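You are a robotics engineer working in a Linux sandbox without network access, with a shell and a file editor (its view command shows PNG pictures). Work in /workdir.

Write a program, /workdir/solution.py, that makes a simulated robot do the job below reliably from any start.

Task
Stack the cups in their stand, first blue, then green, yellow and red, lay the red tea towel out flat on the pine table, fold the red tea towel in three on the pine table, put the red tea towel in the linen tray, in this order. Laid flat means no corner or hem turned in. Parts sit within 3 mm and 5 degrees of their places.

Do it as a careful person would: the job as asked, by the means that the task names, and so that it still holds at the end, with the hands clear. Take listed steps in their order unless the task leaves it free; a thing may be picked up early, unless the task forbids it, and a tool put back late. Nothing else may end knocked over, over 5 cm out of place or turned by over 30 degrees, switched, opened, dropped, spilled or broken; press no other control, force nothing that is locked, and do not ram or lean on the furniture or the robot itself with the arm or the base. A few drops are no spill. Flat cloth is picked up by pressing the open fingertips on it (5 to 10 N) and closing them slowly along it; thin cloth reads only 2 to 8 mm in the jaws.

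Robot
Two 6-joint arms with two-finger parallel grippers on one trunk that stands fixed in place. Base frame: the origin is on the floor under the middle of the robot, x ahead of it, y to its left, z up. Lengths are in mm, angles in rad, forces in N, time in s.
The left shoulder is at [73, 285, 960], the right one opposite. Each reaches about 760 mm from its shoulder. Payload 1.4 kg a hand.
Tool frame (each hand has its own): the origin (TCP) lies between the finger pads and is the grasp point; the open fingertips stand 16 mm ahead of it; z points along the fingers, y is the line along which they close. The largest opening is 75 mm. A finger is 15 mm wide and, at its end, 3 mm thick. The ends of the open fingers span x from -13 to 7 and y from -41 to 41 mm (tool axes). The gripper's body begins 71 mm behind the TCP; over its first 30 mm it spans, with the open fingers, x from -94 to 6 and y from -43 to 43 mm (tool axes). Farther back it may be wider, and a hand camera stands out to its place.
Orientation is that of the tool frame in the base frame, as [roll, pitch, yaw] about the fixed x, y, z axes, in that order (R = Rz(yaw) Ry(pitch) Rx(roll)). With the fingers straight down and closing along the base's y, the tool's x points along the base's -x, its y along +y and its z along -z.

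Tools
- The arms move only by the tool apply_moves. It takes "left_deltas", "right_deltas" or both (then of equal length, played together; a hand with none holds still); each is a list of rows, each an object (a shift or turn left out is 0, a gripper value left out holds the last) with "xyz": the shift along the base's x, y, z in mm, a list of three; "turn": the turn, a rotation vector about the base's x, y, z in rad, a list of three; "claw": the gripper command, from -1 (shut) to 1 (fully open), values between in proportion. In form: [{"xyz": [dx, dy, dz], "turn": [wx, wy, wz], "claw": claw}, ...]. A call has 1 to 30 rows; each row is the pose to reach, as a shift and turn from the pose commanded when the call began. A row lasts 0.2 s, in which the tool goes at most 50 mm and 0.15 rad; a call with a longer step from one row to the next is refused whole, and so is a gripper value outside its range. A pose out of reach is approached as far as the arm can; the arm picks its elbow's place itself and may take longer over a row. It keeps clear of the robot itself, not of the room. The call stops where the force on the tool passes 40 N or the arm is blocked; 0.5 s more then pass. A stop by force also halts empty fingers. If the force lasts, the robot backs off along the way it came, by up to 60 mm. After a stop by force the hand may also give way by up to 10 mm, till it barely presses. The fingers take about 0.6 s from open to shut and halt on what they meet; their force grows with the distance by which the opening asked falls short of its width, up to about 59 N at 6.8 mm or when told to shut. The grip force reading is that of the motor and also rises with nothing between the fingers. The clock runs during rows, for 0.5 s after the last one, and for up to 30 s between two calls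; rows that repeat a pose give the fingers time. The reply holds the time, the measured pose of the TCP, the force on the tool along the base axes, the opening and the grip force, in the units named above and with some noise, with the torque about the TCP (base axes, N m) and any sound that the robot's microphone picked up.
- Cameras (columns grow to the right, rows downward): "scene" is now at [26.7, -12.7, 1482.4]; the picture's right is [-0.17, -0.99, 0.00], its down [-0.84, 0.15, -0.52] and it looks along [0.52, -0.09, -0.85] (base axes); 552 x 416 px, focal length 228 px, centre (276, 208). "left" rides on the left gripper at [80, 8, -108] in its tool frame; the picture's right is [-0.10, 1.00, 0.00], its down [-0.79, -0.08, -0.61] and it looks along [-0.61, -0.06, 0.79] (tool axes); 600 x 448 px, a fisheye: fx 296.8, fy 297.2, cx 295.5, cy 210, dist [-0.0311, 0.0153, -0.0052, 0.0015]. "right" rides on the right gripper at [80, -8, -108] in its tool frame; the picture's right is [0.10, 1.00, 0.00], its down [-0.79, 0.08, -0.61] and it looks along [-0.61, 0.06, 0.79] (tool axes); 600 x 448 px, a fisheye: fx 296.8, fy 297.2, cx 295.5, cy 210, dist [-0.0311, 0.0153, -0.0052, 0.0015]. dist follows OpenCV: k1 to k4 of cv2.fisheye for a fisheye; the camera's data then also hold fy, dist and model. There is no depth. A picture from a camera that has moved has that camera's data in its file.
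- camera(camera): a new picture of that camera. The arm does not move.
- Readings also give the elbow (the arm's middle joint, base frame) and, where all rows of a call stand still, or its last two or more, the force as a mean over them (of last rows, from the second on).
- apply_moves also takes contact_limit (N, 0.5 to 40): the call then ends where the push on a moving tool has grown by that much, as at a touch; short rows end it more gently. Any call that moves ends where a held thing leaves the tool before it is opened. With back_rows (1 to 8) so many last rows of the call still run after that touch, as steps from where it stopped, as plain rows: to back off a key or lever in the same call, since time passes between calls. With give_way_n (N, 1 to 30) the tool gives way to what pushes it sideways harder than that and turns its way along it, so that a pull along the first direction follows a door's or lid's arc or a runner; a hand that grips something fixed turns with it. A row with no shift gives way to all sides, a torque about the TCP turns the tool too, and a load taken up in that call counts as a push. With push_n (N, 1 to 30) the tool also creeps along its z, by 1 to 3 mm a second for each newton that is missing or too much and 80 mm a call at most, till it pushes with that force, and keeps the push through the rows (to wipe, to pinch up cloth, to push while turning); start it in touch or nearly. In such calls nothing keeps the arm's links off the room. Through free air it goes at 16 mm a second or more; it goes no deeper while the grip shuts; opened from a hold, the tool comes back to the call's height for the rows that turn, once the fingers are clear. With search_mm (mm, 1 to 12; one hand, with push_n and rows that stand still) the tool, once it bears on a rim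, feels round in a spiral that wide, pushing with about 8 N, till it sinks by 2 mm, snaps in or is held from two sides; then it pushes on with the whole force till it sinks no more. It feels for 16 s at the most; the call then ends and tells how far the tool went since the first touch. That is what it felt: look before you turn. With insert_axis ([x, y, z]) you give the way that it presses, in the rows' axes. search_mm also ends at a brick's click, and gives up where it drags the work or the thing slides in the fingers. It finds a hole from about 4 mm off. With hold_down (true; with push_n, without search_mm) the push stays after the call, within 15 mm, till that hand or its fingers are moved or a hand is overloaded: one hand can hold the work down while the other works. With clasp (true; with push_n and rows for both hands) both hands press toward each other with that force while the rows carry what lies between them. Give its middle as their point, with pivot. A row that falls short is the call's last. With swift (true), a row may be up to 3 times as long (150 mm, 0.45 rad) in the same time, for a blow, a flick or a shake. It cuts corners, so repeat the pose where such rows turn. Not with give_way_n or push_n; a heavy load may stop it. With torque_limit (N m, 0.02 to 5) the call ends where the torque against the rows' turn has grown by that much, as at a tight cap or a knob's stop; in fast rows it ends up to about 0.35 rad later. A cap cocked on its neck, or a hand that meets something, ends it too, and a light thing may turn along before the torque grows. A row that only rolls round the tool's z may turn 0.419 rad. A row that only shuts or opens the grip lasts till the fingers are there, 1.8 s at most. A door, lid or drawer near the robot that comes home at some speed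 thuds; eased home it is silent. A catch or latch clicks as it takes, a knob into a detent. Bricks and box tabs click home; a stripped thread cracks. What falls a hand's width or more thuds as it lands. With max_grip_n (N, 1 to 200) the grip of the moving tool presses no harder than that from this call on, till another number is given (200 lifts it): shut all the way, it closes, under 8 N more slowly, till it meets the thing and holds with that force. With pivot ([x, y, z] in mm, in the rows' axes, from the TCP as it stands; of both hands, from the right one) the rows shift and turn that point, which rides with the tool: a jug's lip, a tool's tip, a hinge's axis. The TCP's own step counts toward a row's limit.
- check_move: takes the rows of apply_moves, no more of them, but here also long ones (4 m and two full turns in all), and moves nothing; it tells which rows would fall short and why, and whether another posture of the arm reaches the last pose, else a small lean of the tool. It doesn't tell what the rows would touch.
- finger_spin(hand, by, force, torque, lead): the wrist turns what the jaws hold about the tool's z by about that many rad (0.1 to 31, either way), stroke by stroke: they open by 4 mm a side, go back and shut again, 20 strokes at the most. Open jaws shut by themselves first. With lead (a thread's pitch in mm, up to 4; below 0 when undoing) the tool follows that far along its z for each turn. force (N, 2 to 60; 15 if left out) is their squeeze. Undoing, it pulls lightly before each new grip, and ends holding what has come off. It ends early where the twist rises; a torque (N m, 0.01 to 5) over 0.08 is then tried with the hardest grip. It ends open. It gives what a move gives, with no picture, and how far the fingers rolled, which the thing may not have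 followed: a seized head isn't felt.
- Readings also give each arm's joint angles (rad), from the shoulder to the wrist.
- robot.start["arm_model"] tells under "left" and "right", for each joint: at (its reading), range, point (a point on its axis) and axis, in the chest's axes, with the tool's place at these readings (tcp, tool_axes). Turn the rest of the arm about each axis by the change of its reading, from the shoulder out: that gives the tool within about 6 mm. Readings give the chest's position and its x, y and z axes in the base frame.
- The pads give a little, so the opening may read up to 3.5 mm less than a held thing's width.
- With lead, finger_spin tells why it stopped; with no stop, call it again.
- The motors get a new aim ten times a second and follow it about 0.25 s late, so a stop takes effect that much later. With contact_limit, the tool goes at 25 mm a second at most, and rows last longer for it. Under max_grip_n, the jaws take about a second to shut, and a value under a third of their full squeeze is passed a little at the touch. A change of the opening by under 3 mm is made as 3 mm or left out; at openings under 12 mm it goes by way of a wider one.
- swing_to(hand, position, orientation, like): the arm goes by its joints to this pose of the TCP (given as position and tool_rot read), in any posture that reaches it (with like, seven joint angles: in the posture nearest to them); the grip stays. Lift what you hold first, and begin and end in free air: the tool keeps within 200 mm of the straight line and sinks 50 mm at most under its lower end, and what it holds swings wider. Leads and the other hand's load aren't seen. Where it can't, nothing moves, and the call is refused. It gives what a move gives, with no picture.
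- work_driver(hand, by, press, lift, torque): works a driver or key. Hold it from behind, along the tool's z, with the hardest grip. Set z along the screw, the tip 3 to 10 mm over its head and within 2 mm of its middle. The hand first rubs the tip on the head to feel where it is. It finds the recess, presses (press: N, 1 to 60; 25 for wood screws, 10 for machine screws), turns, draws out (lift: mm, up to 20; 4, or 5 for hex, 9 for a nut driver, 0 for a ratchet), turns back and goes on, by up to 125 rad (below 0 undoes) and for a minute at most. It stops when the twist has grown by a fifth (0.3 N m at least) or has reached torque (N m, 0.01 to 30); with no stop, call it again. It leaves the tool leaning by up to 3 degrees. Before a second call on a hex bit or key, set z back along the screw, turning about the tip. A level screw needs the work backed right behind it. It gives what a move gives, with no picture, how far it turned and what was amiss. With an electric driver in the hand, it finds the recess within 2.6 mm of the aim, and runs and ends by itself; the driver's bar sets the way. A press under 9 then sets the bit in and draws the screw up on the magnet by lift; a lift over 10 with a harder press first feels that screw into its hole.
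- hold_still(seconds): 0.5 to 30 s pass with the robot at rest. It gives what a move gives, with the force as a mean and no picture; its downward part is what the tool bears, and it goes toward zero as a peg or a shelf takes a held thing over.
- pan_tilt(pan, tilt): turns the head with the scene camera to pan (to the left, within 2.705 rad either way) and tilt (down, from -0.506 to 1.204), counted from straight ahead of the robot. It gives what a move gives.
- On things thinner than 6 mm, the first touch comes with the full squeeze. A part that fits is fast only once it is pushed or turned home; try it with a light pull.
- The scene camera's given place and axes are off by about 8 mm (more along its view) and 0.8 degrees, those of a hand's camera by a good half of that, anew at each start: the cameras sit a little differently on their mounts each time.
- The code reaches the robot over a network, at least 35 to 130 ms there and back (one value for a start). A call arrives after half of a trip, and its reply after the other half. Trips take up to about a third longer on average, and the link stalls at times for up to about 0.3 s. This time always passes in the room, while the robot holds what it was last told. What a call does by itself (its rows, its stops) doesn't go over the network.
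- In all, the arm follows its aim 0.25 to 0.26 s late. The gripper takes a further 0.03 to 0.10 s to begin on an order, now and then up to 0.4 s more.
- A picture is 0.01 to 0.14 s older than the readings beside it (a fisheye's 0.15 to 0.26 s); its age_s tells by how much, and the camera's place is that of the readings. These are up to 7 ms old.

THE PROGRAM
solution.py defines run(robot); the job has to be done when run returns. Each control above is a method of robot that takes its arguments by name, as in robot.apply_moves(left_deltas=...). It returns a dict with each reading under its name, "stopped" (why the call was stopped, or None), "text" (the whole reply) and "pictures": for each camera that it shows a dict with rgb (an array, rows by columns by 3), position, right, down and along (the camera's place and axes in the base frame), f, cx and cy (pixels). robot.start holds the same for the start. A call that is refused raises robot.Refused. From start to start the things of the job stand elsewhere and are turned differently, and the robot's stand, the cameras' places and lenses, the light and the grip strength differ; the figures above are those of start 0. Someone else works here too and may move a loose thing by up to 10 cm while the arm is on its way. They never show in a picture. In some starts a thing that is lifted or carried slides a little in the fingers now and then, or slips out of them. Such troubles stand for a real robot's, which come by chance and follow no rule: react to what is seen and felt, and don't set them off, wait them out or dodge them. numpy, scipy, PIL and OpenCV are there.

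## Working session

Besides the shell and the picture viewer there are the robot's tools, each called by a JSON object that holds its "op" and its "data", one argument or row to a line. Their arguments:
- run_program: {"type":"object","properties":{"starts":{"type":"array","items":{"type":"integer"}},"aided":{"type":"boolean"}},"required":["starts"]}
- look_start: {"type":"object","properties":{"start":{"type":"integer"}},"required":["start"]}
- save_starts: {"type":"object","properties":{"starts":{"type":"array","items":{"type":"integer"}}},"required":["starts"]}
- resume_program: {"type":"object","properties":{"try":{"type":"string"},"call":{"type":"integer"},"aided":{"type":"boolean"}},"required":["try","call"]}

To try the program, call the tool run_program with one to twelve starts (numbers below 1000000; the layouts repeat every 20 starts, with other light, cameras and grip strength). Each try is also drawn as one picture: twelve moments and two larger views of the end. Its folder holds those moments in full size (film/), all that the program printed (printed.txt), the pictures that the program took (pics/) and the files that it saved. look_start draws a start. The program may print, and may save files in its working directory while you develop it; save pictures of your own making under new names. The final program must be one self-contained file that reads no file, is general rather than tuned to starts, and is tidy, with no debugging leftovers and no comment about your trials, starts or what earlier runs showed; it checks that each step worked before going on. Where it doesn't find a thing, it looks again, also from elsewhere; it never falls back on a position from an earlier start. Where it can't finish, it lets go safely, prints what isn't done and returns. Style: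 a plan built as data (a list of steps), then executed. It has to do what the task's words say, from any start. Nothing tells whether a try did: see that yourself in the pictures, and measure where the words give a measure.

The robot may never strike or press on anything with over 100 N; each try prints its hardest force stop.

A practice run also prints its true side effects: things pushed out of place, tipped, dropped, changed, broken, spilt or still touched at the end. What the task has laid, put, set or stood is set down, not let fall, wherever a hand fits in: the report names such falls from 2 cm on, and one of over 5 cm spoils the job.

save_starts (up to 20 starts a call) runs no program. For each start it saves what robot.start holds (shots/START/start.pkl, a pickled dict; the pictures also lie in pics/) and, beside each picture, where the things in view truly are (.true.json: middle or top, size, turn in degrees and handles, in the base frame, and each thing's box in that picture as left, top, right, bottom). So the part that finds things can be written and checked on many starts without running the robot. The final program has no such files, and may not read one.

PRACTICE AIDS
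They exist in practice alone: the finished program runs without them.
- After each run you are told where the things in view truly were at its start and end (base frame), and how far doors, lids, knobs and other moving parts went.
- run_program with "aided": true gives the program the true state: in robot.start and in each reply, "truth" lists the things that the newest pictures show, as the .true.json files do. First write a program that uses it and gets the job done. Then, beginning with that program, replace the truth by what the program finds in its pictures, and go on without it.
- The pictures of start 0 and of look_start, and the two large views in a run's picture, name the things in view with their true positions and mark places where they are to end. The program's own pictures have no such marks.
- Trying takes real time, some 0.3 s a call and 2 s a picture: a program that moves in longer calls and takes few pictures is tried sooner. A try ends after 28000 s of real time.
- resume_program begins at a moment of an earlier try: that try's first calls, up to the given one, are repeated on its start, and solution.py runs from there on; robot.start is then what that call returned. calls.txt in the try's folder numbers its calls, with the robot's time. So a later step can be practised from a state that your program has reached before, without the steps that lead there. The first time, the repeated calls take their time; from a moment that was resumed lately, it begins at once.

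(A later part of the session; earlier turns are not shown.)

```bash
cd /workdir; cat src/d_things.py
```

```text
# ---------------------------------------------------------------- cups, stand, board and tray

CUP_CHROMA = {"blue": (-0.29, -0.5), "green": (-0.63, 0.63), "yellow": (0.3, 1.6), "red": (1.1, 0.25)}
NEUTRAL_CHROMA = np.array([0.12, 0.25])
CUP_RADIUS, CUP_HEIGHT, CUP_PITCH, HANDLE_TUBE = 27.0, 46.0, 39.0, 2.7
HANDLE_LINE = np.array([[r, 0, z] for r, z in ((29, 38.5), (33, 38.5), (37, 38.2), (41, 36.5), (43.5, 33), (44.3, 29),
                                               (44.3, 25), (43.5, 21.5), (41, 18.3), (37, 16.8), (33, 16.5), (29, 16.5))])
STAND_RADIUS, STAND_FLOOR, STAND_HEIGHT, WIRE_RADIUS = 40.0, 6.0, 151.0, 2.0
WIRE_PROFILE = ((6.0, 32.0), (135.0, 32.0), (151.0, 36.5))
BOARD_HALF, BOARD_TOP = np.array([95.0, 90.0]), TABLE_Z + 8
TRAY_HALF, TRAY_FLOOR, TRAY_TOP = np.array([175.0, 100.0]), TABLE_Z + 6, TABLE_Z + 35


def first(findings):
    return next(filter(None, findings), None)


def rings(profile, count=48):
    """Points on a surface of revolution given as (radius, height) pairs."""
    angles = np.linspace(0, 2 * np.pi, count, endpoint=False)
    return np.vstack([np.c_[r * np.cos(angles), r * np.sin(angles), np.full(count, z)] for r, z in profile])


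CUP_BODY = rings(((21.5, 0), (22.8, 1.3), (26, 7), (26.6, 8.5), (26.6, 45), (25.7, 46)))
CUP_MOUTH = rings(((24.3, 45.2),))
CUP_MIDDLE = CUP_HEIGHT / 2 * UP
HANDLE_TURNS = deg(np.arange(0, 360, 2))
TOPPLED_STANCES = [rot([np.pi, 0, 0])] + [rot_z(turn) @ rot([0, -np.pi / 2, 0]) for turn in deg(np.arange(0, 360, 30))]
STAND_DISC = rings(((39.5, 0), (40, 1), (40, 4), (38, 6)))
TRAY_HULL = np.vstack([rings(((12, 2), (12, 34)), 16) + corner for corner in box((163, -163), (88, -88), [0])])


def wire_points(heights):
    """Points of the stand's four wires at the given heights, in the stand's axes."""
    radii = np.interp(heights, *np.transpose(WIRE_PROFILE))
    return np.array([heading(np.pi / 4 + k * np.pi / 2) * radii[:, None] + UP * heights[:, None] for k in range(4)])


@dataclass
class Body:
    """A cup or the stand: the middle of its foot and its axes. A cup's x points to its handle,
    the stand's x to a gap between two wires. match is the share of its outline that was seen."""
    position: np.ndarray
    axes: np.ndarray = field(default_factory=lambda: np.eye(3))
    match: float = 0.0

    def world(self, points):
        return self.position + np.asarray(points, float) @ self.axes.T

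    def local(self, points):
        return (points - self.position) @ self.axes

    @property
    def yaw(self):
        return bearing(self.axes[:, 0])

    @property
    def tilt(self):
        return float(np.arccos(np.clip(self.axes[2, 2], -1, 1)))

    @property
    def toppled(self):
        return self.tilt > deg(45)


@dataclass
class Cup(Body):
    """votes holds, for each of HANDLE_TURNS about the cup's axis, the evidence that the handle is there."""
    votes: np.ndarray = field(default_factory=lambda: np.zeros(len(HANDLE_TURNS)))

    @property
    def lying(self):
        return self.toppled and self.tilt < deg(135)

    def voted(self, scores):
        """The cup turned to its handle, with new evidence added to the faded old. The handle of a
        lying cup is of no account, for it rests on the table."""
        if self.lying:
            return self
        votes = self.votes / max(self.votes.max() / 0.6, 1) + ndimage.gaussian_filter1d(scores, 1.5, mode="wrap")
        best = votes.argmax()
        return replace(self, axes=self.axes @ rot_z(HANDLE_TURNS[best]), votes=np.roll(votes, -best))

    @property
    def sure(self):
        return self.lying or self.votes[0] - self.votes[np.abs(wrap(HANDLE_TURNS)) > deg(30)].max() > 0.15


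def upright(cup):
    return replace(cup, position=cup.world(CUP_MIDDLE) - CUP_MIDDLE, axes=rot_z(cup.yaw))


@derived
def colour_score(view, colour):
    """Per pixel, from 0 to 1: how much it looks like the glaze of that cup."""
    target = np.array(CUP_CHROMA[colour]) - NEUTRAL_CHROMA
    along, across = np.moveaxis((view.chroma - NEUTRAL_CHROMA) @ np.array([target, [target[1], -target[0]]]).T, 2, 0)
    return ramp((along - np.abs(across)) / (target @ target), 0.1, 0.7)


def redness(view):
    return view.chroma[..., 0] - view.chroma[..., 1]


@derived
def greyness(view):
    """Per pixel, 1 on grey things and 0 on the pine top or anything more colourful."""
    grid = Slab(np.array([500.0, 0.0]), 0.0, np.array([200.0, 450.0]), TABLE_Z).grid(12.0)
    strength = length(view.chroma - [0.03, 0.06]).astype(np.float32)
    seen = view.look(strength, grid[view.sees(grid)])
    wood = np.clip(np.median(seen), 0.2, 0.45) if len(seen) > 50 else 0.37
    return 1 - ramp(strength / wood, 0.3, 0.95)


def plan_of(views, image_of, grid, heights):
    """Plan view of the table: at each cell the least score over the heights, averaged over the views."""
    total, weight = 0, 1e-3
    for view in views:
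        layers = [np.dstack([grid[..., :2], np.full(grid.shape[:2], z)]) for z in heights]
        seen = np.all([view.sees(layer) for layer in layers], 0) * unit(view.position - grid)[..., 2] ** 2
        total = total + seen * np.min([view.look(image_of(view), layer) for layer in layers], 0)
        weight = weight + seen
    return total / weight, weight > 0.05


def find_spots(plan, grid, inner, gap, outer):
    """Up to three cells where a disc of high scores stands out from the ring round it, the clearest first."""
    step = length(grid[1, 0] - grid[0, 0])
    span = np.arange(-int(outer / step), int(outer / step) + 1) * step
    radius = np.hypot(*np.meshgrid(span, span))
    disc, ring = radius <= inner, (radius >= gap) & (radius <= outer)
    contrast = cv2.filter2D(plan.astype(np.float32), -1, (disc / disc.sum() - ring / ring.sum()).astype(np.float32))
    peaks = (contrast > 0.15) & (contrast == ndimage.maximum_filter(contrast, len(span) // 2))
    return grid[peaks][np.argsort(-contrast[peaks])][:3]


def outline(view, points, count):
    """Evenly spaced world points on the outline of a convex body, their pixels and outward normals."""
    pixels = view.project(points)
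    order = cv2.convexHull(pixels.astype(np.float32), returnPoints=False).ravel()
    order = np.r_[order, order[0]]
    sides = np.diff(pixels[order], axis=0)
    way = np.r_[0, np.cumsum(length(sides))]
    spots = (np.arange(count) + 0.5) * way[-1] / count
    found = np.array([np.interp(spots, way, points[order, k]) for k in range(3)]).T
    tangents = unit(sides[np.searchsorted(way, spots) - 1])
    return found, view.project(found), np.c_[tangents[:, 1], -tangents[:, 0]]


def probe(pixels, normals, reach):
    offsets = np.arange(-reach, reach + 0.1, 0.25)
    return offsets, pixels[:, None] + offsets[:, None] * normals[:, None]


def outline_marks(view, image, clear, points, reach, least=0.25, count=72):
    """Where the image drops across a convex body's outline: world points, pixels found, normals."""
    found, pixels, normals = outline(view, points, count)
    offsets, probes = probe(pixels, normals, reach)
    width = (1.2 + reach / 8) * normals[:, None]
    drop = sample(image, probes - width) - sample(image, probes + width)
    drop *= (sample(clear, probes - width) > 0.99) * (sample(clear, probes + width) > 0.99)
    offset, strength = strongest_step(drop, offsets)
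    keep = (strength > least) & (sample(clear, pixels) > 0.99)
    return found[keep], (pixels + offset[:, None] * normals)[keep], normals[keep], (sample(clear, pixels) > 0.99).sum()


def fit_body(prior, spread, views, marks_of, reaches=(7.0, 4.0, 2.0, 1.5), pivot=None):
    """Moves a body till its model agrees with the marks found in the views.

    spread holds the prior's uncertainty along and about the body's own axes; reaches are in mm."""
    pivot = np.zeros(3) if pivot is None else pivot

    def moved(scaled):
        change = scaled * spread
        turn = rot(change[3:])
        return Body(prior.world(change[:3] + pivot - turn @ pivot), prior.axes @ turn)

    def misses(scaled, marks):
        body = moved(scaled)
        return np.concatenate([((v.project(body.world(points)) - pixels) * normals).sum(1)
                               for v, (points, pixels, normals) in zip(views, marks)])

    def residuals(scaled, marks, scale):
        miss = misses(scaled, marks)
        return np.r_[scaled, 0.7 * np.sign(miss) * np.sqrt(np.log1p((miss / scale) ** 2))]

    scaled = np.zeros(6)
    for reach in reaches:
        body, marks, possible = moved(scaled), [], 0
        for view in views:
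            size = view.focal[0] / length(body.position - view.position)
            points, pixels, normals, count = marks_of(view, body, max(2.0, reach * size))
            marks.append((body.local(points), pixels, normals))
            possible += count
        scaled = least_squares(residuals, scaled, args=(marks, max(0.7, reach / 3)), max_nfev=8).x
    body = moved(scaled)
    body.match = float((np.abs(misses(scaled, marks)) < max(1.5, 1.2 * size)).sum() / max(possible, 30))
    return body


@derived
def likeness(view, colour):
    """Per pixel, rising towards the colour of that cup; its steps show on any background."""
    return -length(view.chroma - CUP_CHROMA[colour])


def cup_marks(colour):
    """Marks on a cup's outline and on the edge of its shaded inside."""
    def marks(view, cup, reach):
        outer = outline_marks(view, likeness(view, colour), view.clear, cup.world(CUP_BODY), reach, 0.1, 48)
        if unit(view.position - cup.world(CUP_HEIGHT * UP)) @ cup.axes[:, 2] < 0.15:
            return outer
        inner = outline_marks(view, -view.light, view.clear, cup.world(CUP_MOUTH), min(reach, 5.0), 0.1)
        return [np.vstack(pair) for pair in zip(outer[:3], inner[:3])] + [outer[3] + inner[3]]
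    return marks


def shift_to_mouth(cup, colour, view, doubt):
    """The cup moved level to where its mouth fits the picture best."""
    span = np.arange(-doubt, doubt + 0.1, 1.0)
    shifts = np.dstack(np.meshgrid(span, span, 0.0)).reshape(-1, 1, 3)

    def on_ring(image, radius):
        return view.look(image, cup.world(rings(((radius, CUP_HEIGHT),), 32)) + shifts)

    glaze, like = colour_score(view, colour), likeness(view, colour)
    step = np.clip(on_ring(view.light, 25.5) - on_ring(view.light, 21.5), -0.1, 0.3)
    step += 0.5 * np.clip(on_ring(like, 25.0) - on_ring(like, 30.0), -0.1, 0.3) + 0.2 * on_ring(glaze, 21.5)
    best = (step * on_ring(view.clear, 25.0)).mean(1).argmax()
    return Body(cup.position + shifts[best, 0], cup.axes)


def handle_scores(cup, view):
    """For each turn of the cup, how well its handle would lie on a thin strip in the picture:
    one of the wall's colour beside the cup, or one of any shade in front of it."""
    size = view.focal[0] / length(cup.position - view.position)
    line = np.array([HANDLE_LINE[1:-1] @ rot_z(turn).T for turn in HANDLE_TURNS])
    points = cup.world(line).reshape(-1, 3)
    tangents = unit(np.gradient(line, axis=1) @ cup.axes.T).reshape(-1, 3)
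    pixels, normals = view.normals(points, np.stack([tangents, tangents], 1))
    image = blur(view.features(), 0.3 + 0.5 * size)
    body = view.cover(cup.world(CUP_BODY))
    wall = body & ~view.cover(cup.world(CUP_MOUTH), 2)
    glaze = np.median(image[wall if wall.sum() > 20 else body], 0)
    middle, left, right = (sample(image, pixels + side * (1.3 * HANDLE_TUBE * size + 1.5) * normals) for side in (0, 1, -1))
    ridge, way = middle - (left + right) / 2, glaze - (left + right) / 2
    beside = ((ridge * unit(way)).sum(1) - 0.3 * np.abs(((left - right) * unit(way)).sum(1))) / np.maximum(length(way), 0.25)
    before = 10 * length(ridge) - 3 * length(left - right)
    is_beside = sample(view.clear * ~view.cover(cup.world(CUP_BODY), int(1 + size)), pixels)
    is_before = sample(view.clear * ndimage.binary_erosion(wall, np.ones((3, 3))), pixels)
    is_before *= cup.local(points)[:, :2] @ cup.local(view.position)[:2] > 0
    scores = is_beside * (np.clip(beside, 0, 0.7) - 0.17) + 0.5 * is_before * (np.clip(before, 0, 0.7) - 0.25)
    return scores.reshape(line.shape[:2]).mean(1) * min(size, 2.0)


def fit_cup(cup, colour, view, doubt, tilt=0.06):
    """A cup's pose in one view, searched round the given one; its turn is kept."""
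    if cup.toppled:
        upward = np.abs(cup.axes[2])
        spread = np.r_[8 - 5 * upward, (0.05 + 0.2 * upward) * [1, 1, 1e-3]]
        return fit_body(cup, spread, [view], cup_marks(colour), (12.0, 6.0, 3.0, 1.5), CUP_MIDDLE)
    cup = shift_to_mouth(cup, colour, view, doubt)
    spread = np.r_[4.0, 4.0, 3.0, tilt, tilt, 1e-4]
    return fit_body(cup, spread, [view], cup_marks(colour), (3.0, 2.0, 1.5), CUP_HEIGHT * UP)


def fit_side(cup, colour, view):
    """A cup's pose in a close view from the side, where its shaded wall may show little of its colour."""
    image = view.features()
    like = -length(image - np.median(image[view.cover(cup.world(CUP_BODY)) & (view.clear > 0)], 0)).astype(np.float32)

    def marks(view, body, reach):
        return outline_marks(view, like, view.clear, body.world(CUP_BODY), reach, 0.1, 48)

    fit = fit_cup(cup, colour, view, 0.0, 0.04)
    if fit.match > 0.55:
        return fit
    return fit_body(cup, np.r_[2.0, 4.0, 3.0, 0.04, 0.04, 1e-4], [view], marks, (5.0, 3.0, 2.0, 1.5), CUP_HEIGHT * UP)


def cup_in_stance(stance, spot, colour, views):
    """How well the hands' views show a cup in that stance near a spot, the nearest views counting most."""
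    rough = Body(at_height(spot, TABLE_Z + CUP_RADIUS) - stance @ CUP_MIDDLE, stance)
    views = [view for view in views if view.fisheye and view.sees(rough.world(CUP_BODY)).mean() > 0.8]
    fits = [fit_cup(rough, colour, view, 14.0) for view in views]
    weights = np.array([(300 / length(view.position - rough.position)) ** 4 for view in views])
    matches = np.array([fit.match for fit in fits])
    match = weights @ matches / (weights.sum() + 0.05)
    trace("cup_at", colour, spot, match, np.sort(matches).round(2).tolist())
    if match < 0.6:
        return Cup(rough.position, stance)
    weights *= matches > 0.5
    mouth = np.average([fit.world(CUP_HEIGHT * UP) for fit in fits], 0, weights)
    axis = unit(np.average([fit.axes[:, 2] for fit in fits], 0, weights))
    cup = Cup(mouth - CUP_HEIGHT * axis, rot(np.cross(stance[:, 2], axis)) @ stance, match)
    return cup.voted(sum(handle_scores(fit, view) for view, fit in zip(views, fits) if fit.match > 0.5))


def cup_at(spot, colour, views):
    """The cup near a spot, upright if it looks so, else in the stance that fits best; or None."""
    cup = cup_in_stance(np.eye(3), spot, colour, views)
    if cup.match < 0.8:
        toppled = max((cup_in_stance(stance, spot, colour, views) for stance in TOPPLED_STANCES), key=lambda cup: cup.match)
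        cup = toppled if toppled.match > max(cup.match + 0.1, 0.8) else cup
    return cup if cup.match else None


def cup_spots(colour, views, table, height=0.0):
    """Where a cup may be whose foot is so high above the table."""
    grid = table.grid(4.0, -30.0)
    plan, _ = plan_of(views, lambda view: colour_score(view, colour), grid, TABLE_Z + height + np.array([36, 48]))
    return find_spots(plan, grid, 24, 38, 52)


def find_cup(colour, views, table):
    """A cup anywhere on the table, if need be only as a spot of its colour; or None."""
    spots = cup_spots(colour, views, table)
    return first(cup_at(spot, colour, views) for spot in spots) or first(Cup(spot + 3 * UP) for spot in spots)


def shows_cup(views, colour, place, least=0.6):
    """Whether the mouth of a cup at that place has its colour, in those views that take it in."""
    mouth = place + rings(((14, CUP_HEIGHT), (21, CUP_HEIGHT)), 12)
    fills = [view.look(colour_score(view, colour), mouth[view.sees(mouth)]).mean()
             for view in views if view.sees(mouth).mean() > 0.3]
    trace("fill", colour, [round(float(f), 2) for f in fills])
    return bool(np.median(fills) > least) if fills else None


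def seat_height(storey):
    return STAND_FLOOR + CUP_PITCH * storey


def shows_walls(views, colours, place):
    """Whether there is a tinge of these colours, one above the other, on a pile at that place."""
    def tinge(view, storey, colour):
        toward = CUP_RADIUS * unit(level(view.position - place))
        wall = [place + toward @ rot_z(turn) + (seat_height(storey) + z) * UP
                for turn, z in product((-0.5, 0, 0.5), (6, 16, 26, 36, 46))]
        return np.percentile(view.look(colour_score(view, colour), np.array(wall)), 80)

    trace("tinge", place, [round(float(max(tinge(view, *cup) for view in views)), 2) for cup in enumerate(colours)])
    return all(max(tinge(view, *cup) for view in views) > 0.1 for cup in enumerate(colours))


@derived
def thin_things(view):
    """Per pixel, from 0 to 1: how much it stands out from the broad background, as a wire does."""
    off = blur(np.log(view.rgb + np.float32(8)) - np.log(cv2.medianBlur(view.rgb, 25) + np.float32(8)), 0.7)
    contrast = np.abs(off.mean(2)) + 1.5 * np.abs(off[..., 0] - off[..., 2])
    return ramp(cv2.morphologyEx(contrast, cv2.MORPH_CLOSE, np.ones((1, 3))), 0.05, 0.3)


def wire_scores(view, stands, clear):
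    """For each candidate pose of the stand, how well its wires lie on thin things in the picture."""
    wires = wire_points(np.arange(18.0, STAND_HEIGHT, 5.0)).reshape(-1, 3)
    points = np.array([stand.world(wires) for stand in stands])
    aside = unit(np.cross(stands[0].position - view.position, UP))
    pixel = length(stands[0].position - view.position) / view.focal[0]
    thin = thin_things(view)
    on = np.mean([view.look(thin, points + share * WIRE_RADIUS * aside) for share in (-0.6, 0, 0.6)], 0)
    off = np.minimum(*[view.look(thin, points + side * (WIRE_RADIUS + 2 * pixel) * aside) for side in (1, -1)])
    return ((on - off) * view.look(clear, points)).mean(1)


def clear_of(view, hidden):
    """1 where a picture shows neither the hand nor any of the convex point sets."""
    clear = view.clear.copy()
    for points in hidden:
        clear[view.cover(points, 3)] = 0
    return clear


def fit_wires(stand, views, hidden, shifts, turns):
    """The stand moved by the best of the shifts (in its own axes) and turns."""
    changes = list(product(shifts, turns))
    stands = [Body(stand.world(shift), stand.axes @ rot_z(turn)) for shift, turn in changes]
    scores = sum(wire_scores(view, stands, clear_of(view, hidden)) for view in views) / len(views)
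    weights = np.exp((scores - scores.max()) / 0.006)
    best = stands[scores.argmax()]
    weights *= [abs(wrap(other.yaw - best.yaw)) < 0.15 for other in stands]
    turn = np.average([wrap(other.yaw - best.yaw) for other in stands], 0, weights)
    return Body(np.average([other.position for other in stands], 0, weights), best.axes @ rot_z(turn), scores.max())


def fit_disc(stand, view, hidden):
    """The stand's place by the rim of its grey disc."""
    clear = clear_of(view, hidden)

    def marks(view, body, reach):
        return outline_marks(view, greyness(view), clear, body.world(STAND_DISC), reach)

    return fit_body(stand, np.r_[6.0, 6.0, 2.0, 1e-4, 1e-4, 1e-4], [view], marks, (15.0, 6.0, 3.0, 2.0))


def stand_spots(views, table, colours):
    """Where the stand may be: under the pile of these cups or, without any, at a grey disc."""
    if colours:
        spots = cup_spots(colours[-1], views, table, seat_height(len(colours) - 1))
        return [spot for spot in spots if shows_walls(views, colours[:-1], spot)]
    grid = table.grid(3.0, 8.0)
    plan, seen = plan_of(views, greyness, grid, [TABLE_Z + STAND_FLOOR])
    return find_spots(plan * seen, grid, 38, 45, 60)


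def stand_at(spot, views, hidden, storeys):
    """The stand that the hands' views show near a spot, with so many cups in it; or None."""
    rough = Body(at_height(spot, TABLE_Z))
    views = [view for view in views if view.fisheye and view.sees(rough.world(STAND_DISC)).mean() > 0.7]
    views = sorted(views, key=lambda view: length(view.position - rough.position))[:5]
    pile = [rough.world(CUP_BODY + seat_height(storey) * UP) for storey in range(storeys)]
    fits = [fit_disc(rough, view, hidden + pile) for view in views]
    trace("stand_at", spot, *fits)
    if not fits or np.median([fit.match for fit in fits]) < 0.4:
        return None
    turns = deg(np.arange(0, 90, 1.5))
    scores = sum(wire_scores(view, [Body(fit.position, rot_z(turn)) for turn in turns], clear_of(view, hidden))
                 for view, fit in zip(views, fits))
    turn = turns[ndimage.gaussian_filter1d(scores, 1.5, mode="wrap").argmax()]
    return Body(np.median([fit.position for fit in fits], 0), rot_z(turn), np.median([fit.match for fit in fits]))


def find_stand(views, table, hidden, colours):
    """The stand anywhere on the table, or None."""
    return first(stand_at(spot, views, hidden, len(colours)) for spot in stand_spots(views, table, colours))


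def find_slab(view, image, table, half, top):
    """The board or the tray: the rectangle of its size that the image fills best."""
    grid = table.grid(4.0, -40.0)
    plan = view.look(image, np.dstack([grid[..., :2], np.full(grid.shape[:2], top)])) * (table.outside(grid) < -6)
    span = np.arange(-55, 56) * 4.0
    cells = np.dstack(np.meshgrid(span, span, 0.0, indexing="ij"))
    best = (-np.inf, None)
    for yaw in deg(np.arange(-90, 90, 2)):
        outside = Slab(np.zeros(2), yaw, half, top).outside(cells)
        inner, ring = (outside < 0) & (outside > -25), (outside > 0) & (outside < 20)
        contrast = cv2.filter2D(plan.astype(np.float32), -1, (inner / inner.sum() - ring / ring.sum()).astype(np.float32))
        index = np.unravel_index(contrast.argmax(), contrast.shape)
        if contrast[index] > best[0]:
            best = (contrast[index], Slab(grid[index][:2], table.yaw + yaw, half, top))
    return best[1] if best[0] > 0.25 else None


def find_board(view, table):
    return find_slab(view, greyness(view), table, BOARD_HALF, BOARD_TOP)


def find_tray(view, table, least=0.4):
    """The tray is darker than the pine round it, and brown; None if its outline is not clear."""
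    grid = table.grid(8.0, 10.0)
    dark = ramp(np.percentile(view.look(view.light, grid), 60) - view.light, 0.2, 0.55)
    brown = 1 - ramp(length(view.chroma - [0.48, 0.49]), 0.25, 0.4)
    tray = find_slab(view, dark * brown, table, TRAY_HALF, (TRAY_FLOOR + TRAY_TOP) / 2)
    if tray is None:
        return None
    clear = view.clear * (redness(view) < 0.3)

    def marks(view, body, reach):
        return outline_marks(view, -view.light, clear, body.world(TRAY_HULL), reach, 0.15, 120)

    body = Body(at_height(tray.centre, TABLE_Z), rot_z(tray.yaw))
    body = fit_body(body, np.r_[10.0, 10.0, 1e-4, 1e-4, 1e-4, 0.05], [view], marks, (22.0, 14.0, 8.0))
    clearly = body.match * view.sees(body.world(TRAY_HULL)).mean() > least
    return Slab(body.position[:2], body.yaw, TRAY_HALF, TRAY_TOP) if clearly else None
```

```bash
cd /workdir; cat src/a_geometry.py src/b_view.py
```

```text
"""Stack four cups in their stand, then spread, fold and put away a tea towel.

Lengths are in mm and angles in rad. "World" poses are the robot's readings corrected by a
calibration that the program makes against the table at the start of the job.
"""
from contextlib import suppress
from dataclasses import dataclass, field, replace
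from functools import lru_cache, partial, wraps
from itertools import combinations, product
from typing import Callable, NamedTuple

import cv2
import numpy as np
from scipy import ndimage
from scipy.optimize import least_squares
from scipy.spatial.distance import cdist
from scipy.spatial.transform import Rotation

HANDS = ("left", "right")
UP = np.array([0.0, 0.0, 1.0])
deg = np.radians


class Failure(Exception):
    """A step could not be done."""


class Slip(Failure):
    """A thing was not where it was thought to be, or did not stay in the fingers; worth another try."""


# ---------------------------------------------------------------- geometry

def rot(vector):
    return cv2.Rodrigues(np.asarray(vector, float))[0]


def rot_z(angle):
    return rot([0.0, 0.0, angle])


def turn_of(matrix):
    return Rotation.from_matrix(matrix).as_rotvec()


def wrap(angle):
    return (angle + np.pi) % (2 * np.pi) - np.pi


def unit(vector):
    vector = np.asarray(vector, float)
    return vector / (np.linalg.norm(vector, axis=-1, keepdims=True) + 1e-12)


def length(vector):
    return np.linalg.norm(vector, axis=-1)


def level(vector):
    return np.asarray(vector, float) * [1, 1, 0]


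def heading(angle):
    return np.array([np.cos(angle), np.sin(angle), 0.0])


def bearing(vector):
    return float(np.arctan2(vector[1], vector[0]))


def at_height(point, z):
    return np.array([point[0], point[1], z], float)


def tool(yaw, lean=0.0):
    """Tool axes with the fingers down, swung by lean towards the heading yaw (camera behind)."""
    return rot_z(yaw) @ rot([0.0, -lean, 0.0]) @ np.diag([-1.0, 1.0, -1.0])


def between(a, b, share):
    """The pose that lies the given share of the way from pose a to pose b."""
    return a[0] + share * (b[0] - a[0]), rot(share * turn_of(b[1] @ a[1].T)) @ a[1]


# ---------------------------------------------------------------- arm kinematics

SHOULDER = {"left": np.array([60.0, 300.0, 960.0]), "right": np.array([60.0, -300.0, 960.0])}
SHOULDER_OUT, UPPER_ARM, FOREARM, FOREARM_BEND = 20.0, 264.0, 252.2, 0.2402
WRIST, HAND_ALONG, HAND_ACROSS = 73.9, 166.4, 44.0
JOINT_LOW = np.array([-2.58, -1.536, 0.42, -1.536, -1.536, -2.059])
JOINT_HIGH = np.array([2.58, 2.059, 3.054, 1.536, 1.536, 2.059])
JOINT_FRICTION = np.array([0.0067, 0.012, 0.012, 0.010, 0.007, 0.006])
SHOULDER_PLAY = 0.0027


def chain(hand, q):
    """Points on the six joint axes, those axes, and the tool's position and axes."""
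    out, side = heading(q[0]), heading(q[0] + np.pi / 2)

    def link(angle):
        return np.sin(angle) * out + np.cos(angle) * UP

    pitch = q[1] + q[2] + q[3]
    shoulder = SHOULDER[hand] + SHOULDER_OUT * out
    elbow = shoulder + UPPER_ARM * link(q[1])
    wrist = elbow + FOREARM * link(q[1] + q[2] - FOREARM_BEND)
    centre = wrist + WRIST * link(pitch)
    level = link(pitch + np.pi / 2)
    z = np.cos(q[4]) * link(pitch) + np.sin(q[4]) * side
    across = np.cos(q[4]) * side - np.sin(q[4]) * link(pitch)
    x = np.cos(q[5]) * level + np.sin(q[5]) * across
    y = np.cos(q[5]) * across - np.sin(q[5]) * level
    points = np.array([SHOULDER[hand], shoulder, elbow, wrist, centre, centre])
    axes = np.array([UP, side, side, side, -level, z])
    return points, axes, centre + HAND_ALONG * z + HAND_ACROSS * x, np.array([x, y, z]).T


def forward(hand, q):
    return chain(hand, q)[2:]


def jacobian(hand, q):
    points, axes, position, _ = chain(hand, q)
    return np.vstack([np.cross(axes, position - points).T, axes.T])


def inverse(hand, position, axes):
    """Joint angles for a tool pose; past the arm's reach the elbow angle runs out of range."""
    centre = position - HAND_ALONG * axes[:, 2] - HAND_ACROSS * axes[:, 0] - SHOULDER[hand]
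    yaw = bearing(centre)
    x, _, z = (rot_z(-yaw) @ axes).T
    pitch = np.arctan2(z[0], z[2]) % (2 * np.pi)
    out = np.hypot(centre[0], centre[1]) - SHOULDER_OUT - WRIST * np.sin(pitch)
    up = centre[2] - WRIST * np.cos(pitch)
    cosine = (out ** 2 + up ** 2 - UPPER_ARM ** 2 - FOREARM ** 2) / (2 * UPPER_ARM * FOREARM)
    bend = np.arccos(np.clip(cosine, -1, 1))
    lift = np.arctan2(out, up) - np.arctan2(FOREARM * np.sin(bend), UPPER_ARM + FOREARM * np.cos(bend))
    level = np.array([np.cos(pitch), 0.0, -np.sin(pitch)])
    swing = np.arcsin(np.clip(z[1], -1, 1))
    across = np.array([-z[1] * np.sin(pitch), np.cos(swing), -z[1] * np.cos(pitch)])
    elbow = bend + FOREARM_BEND
    return np.array([yaw, lift, elbow - max(cosine - 1, 0), pitch - lift - elbow, swing,
                     np.arctan2(x @ across, x @ level)])


def joint_margin(q):
    return float(min((q - JOINT_LOW).min(), (JOINT_HIGH - q).min()))


# ---------------------------------------------------------------- pictures

WOOD_CHROMA = np.array([0.215, 0.375])
FINGER_TIP = np.array([5.0, 39.3, 16.0])


def sample(image, pixels, outside=0.0):
    """Bilinear samples of an image at pixel positions of any shape."""
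    flat = np.nan_to_num(np.asarray(pixels, np.float32), nan=-9.0).reshape(-1, 2)
    padded = np.resize(flat, (-(-len(flat) // 1024), 1024, 2))
    values = cv2.remap(image, np.clip(padded, -9, 3000), None, cv2.INTER_LINEAR,
                       borderValue=(outside,) * 4)
    return values.reshape(-1, *image.shape[2:])[:len(flat)].reshape(pixels.shape[:-1] + image.shape[2:])


def blur(image, sigma):
    return cv2.GaussianBlur(image, (0, 0), sigma)


def ramp(values, low, high):
    return np.clip((values - low) / (high - low), 0, 1).astype(np.float32)


class View:
    """One picture, with the pose of its camera in the world."""

    def __init__(self, name, picture, arm=None):
        self.name, self.picture = name, picture
        if arm:
            self.q, self.opening, self.tool, self.read_tool = arm.q, arm.opening, arm.pose, arm.reading
        self.fisheye = picture.get("model") == "fisheye"
        self.focal = np.array([picture["f"], picture.get("fy", picture["f"])], float)
        self.centre = np.array([picture["cx"], picture["cy"]], float)
        u, _, vt = np.linalg.svd(np.array([picture[k] for k in ("right", "down", "along")], float).T)
        self.given = np.array(picture["position"], float), u @ vt
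        self.position, self.axes = self.given
        self.rgb = np.asarray(picture["rgb"])
        logs = np.log(blur(self.rgb.astype(np.float32), 0.6) + 8)
        self.light = logs.mean(2)
        self.chroma = np.dstack([logs[..., 0] - logs[..., 1], logs[..., 1] - logs[..., 2]])
        self.derived = {}
        self.clear = self.lens()

    def lens(self):
        """1 where the lens shows anything."""
        rim = 1.045 * self.focal[0] if self.fisheye else np.inf
        return (length(self.pixel_grid() - self.centre) < rim).astype(np.float32)

    def pixel_grid(self):
        return np.dstack(np.meshgrid(*map(np.arange, self.light.shape[::-1]))).astype(np.float32)

    def bent(self, angle):
        square, k = angle * angle, self.picture["dist"]
        return angle * (1 + square * (k[0] + square * (k[1] + square * (k[2] + square * k[3]))))

    def project(self, points):
        local = (np.asarray(points, float) - self.position) @ self.axes
        if not self.fisheye:
            return self.centre + self.focal * local[..., :2] / np.maximum(local[..., 2:], 1.0)
        radius = length(local[..., :2])[..., None] + 1e-9
        return self.centre + self.focal * self.bent(np.arctan2(radius, local[..., 2:])) * local[..., :2] / radius

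    def own_rays(self, pixels):
        """Unit rays through pixels, in the camera's axes."""
        flat = (np.asarray(pixels, float) - self.centre) / self.focal
        depth = np.ones(flat.shape[:-1] + (1,))
        if self.fisheye:
            radius = length(flat)[..., None] + 1e-9
            angle = radius.copy()
            for _ in range(4):
                angle += radius - self.bent(angle)
            flat, depth = flat / radius * np.sin(angle), np.cos(angle)
        return unit(np.concatenate([flat, depth], -1))

    def rays(self, pixels):
        return self.own_rays(pixels) @ self.axes.T

    def on_plane(self, pixels, z):
        rays = self.rays(pixels)
        return self.position + rays * (z - self.position[2]) / np.minimum(rays[..., 2:], -1e-3)

    def look(self, image, points, outside=0.0):
        return sample(image, self.project(points), outside)

    def sees(self, points):
        return self.look(self.clear, points) > 0.99

    def features(self):
        return np.dstack([0.7 * self.light, 1.5 * self.chroma])

    def normals(self, points, outward):
        """Pixels of outline points and the outline's unit normals there, pointing outward.

        outward holds two world vectors for each point: the tangent, and a way out of the shape."""
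        pixels = self.project(points)
        tangent = unit(self.project(points + outward[:, 0]) - pixels)
        normal = np.c_[-tangent[:, 1], tangent[:, 0]]
        away = ((self.project(points + outward[:, 1]) - pixels) * normal).sum(1)
        return pixels, normal * np.where(away < 0, -1, 1)[:, None]

    def cover(self, points, grow=0):
        """Mask of the convex hull of world points."""
        mask = np.zeros(self.light.shape, np.uint8)
        pixels = np.clip(self.project(points.reshape(-1, 3)), -2000, 2000)
        cv2.fillConvexPoly(mask, cv2.convexHull(np.round(pixels * 8).astype(np.int32)), 1, shift=3)
        return cv2.dilate(mask, np.ones((2 * grow + 1,) * 2, np.uint8)) > 0

    def mask_gripper(self, position, axes):
        """Marks the pixels that this camera's own hand covers."""
        self.clear = self.lens()
        for part in gripper_parts(self.opening)[:5]:
            self.clear[self.cover(position + lattice(part, 15.0) @ axes.T, 3)] = 0


def derived(make):
    """Lets a view keep the last two images that were made from it."""
    @wraps(make)
    def image(view, *options):
        if (make, options) not in view.derived:
            view.derived = dict([*view.derived.items(), ((make, options), make(view, *options).astype(np.float32))][-2:])
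        return view.derived[make, options]
    return image


def box(xs, ys, zs):
    return np.array([[x, y, z] for x in xs for y in ys for z in zs], float)


def lattice(corners, step):
    """Points at most a step apart on all lines between the corners of a convex part."""
    lines = [np.linspace(a, b, int(length(a - b) / step) + 2) for a, b in combinations(corners, 2)]
    return np.vstack(lines)


def gripper_parts(opening):
    """Corners of the hand's convex parts in tool axes: fingers, palm, wrist, camera and its stalk."""
    tip = np.array([[7, 0, 16], [7, 3, 16], [-3, 0, 16], [-3, 3, 16], [8, 0, -8], [7, 9, -8], [-26, 0, -8], [-26, 6, -8]])
    root = np.array([[8, 0, -8], [7, 9, -8], [-26, 0, -8], [-26, 6, -8], [9, 0, -66], [9, 27, -58], [8, 20, -36],
                     [-92, 0, -54], [-92, 24, -54]])
    fingers = [(part + [0, opening / 2, 0]) * [1, side, 1] for part in (tip, root) for side in (1, -1)]
    return fingers + [box((6, -94), (-45, 45), (-66, -88)), box((-14, -128), (-45, 45), (-140, -215)),
                      box((-14, -93), (-32, 32), (-85, -140)),
                      np.array([[x, y, z] for x, z in ((91, -107), (102, -123), (84, -140), (68, -119)) for y in (-22, 22)]),
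                      box((-14, 75), (-12, 12), (-121, -129))]


def strongest_step(profiles, offsets, sharpness=0.3):
    """Where each sampled profile of edge strength peaks, and how strongly."""
    index = (profiles * np.exp(-sharpness * (offsets / offsets[-1]) ** 2)).argmax(1)
    inside = (index > 0) & (index < len(offsets) - 1)
    return offsets[index], profiles[np.arange(len(index)), index] * inside


def finger_tip_pixels(views):
    """Pixels of the open fingertips, from pictures with differing backgrounds; None if unclear."""
    view = views[0]
    light = np.max([np.log(blur(v.rgb.astype(np.float32), 0.7).max(2) + 8) for v in views], 0)
    position, axes = view.tool
    shifts = np.dstack(np.meshgrid(*[np.arange(-14, 14.1, 0.5)] * 2)).reshape(-1, 1, 2)
    found = []
    for side in (1, -1):
        outline = np.array([[-9, -1.2, 0], [0, -1.2, 0], [0, 1.2, 0], [-2, 7.5, -17]]) * [1, side, 1]
        tip = FINGER_TIP * [1, side, 1]
        corners = view.project(position + (tip + outline) @ axes.T)
        points, normals = [], []
        for a, b, count in zip(corners, corners[1:], (10, 8, 10)):
            points += [a + (b - a) * t for t in np.linspace(0.15, 0.85, count)]
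            normals += [unit([b[1] - a[1], a[0] - b[0]]) * side] * count
        points, normals = np.array(points) + shifts, 1.5 * np.array(normals)
        score = np.clip(sample(light, points + normals) - sample(light, points - normals), -0.2, 1.5).mean(1)
        if score.max() < 0.15:
            return None
        found.append(view.project(position + axes @ tip) + shifts[score.argmax(), 0])
    return np.array(found)
```

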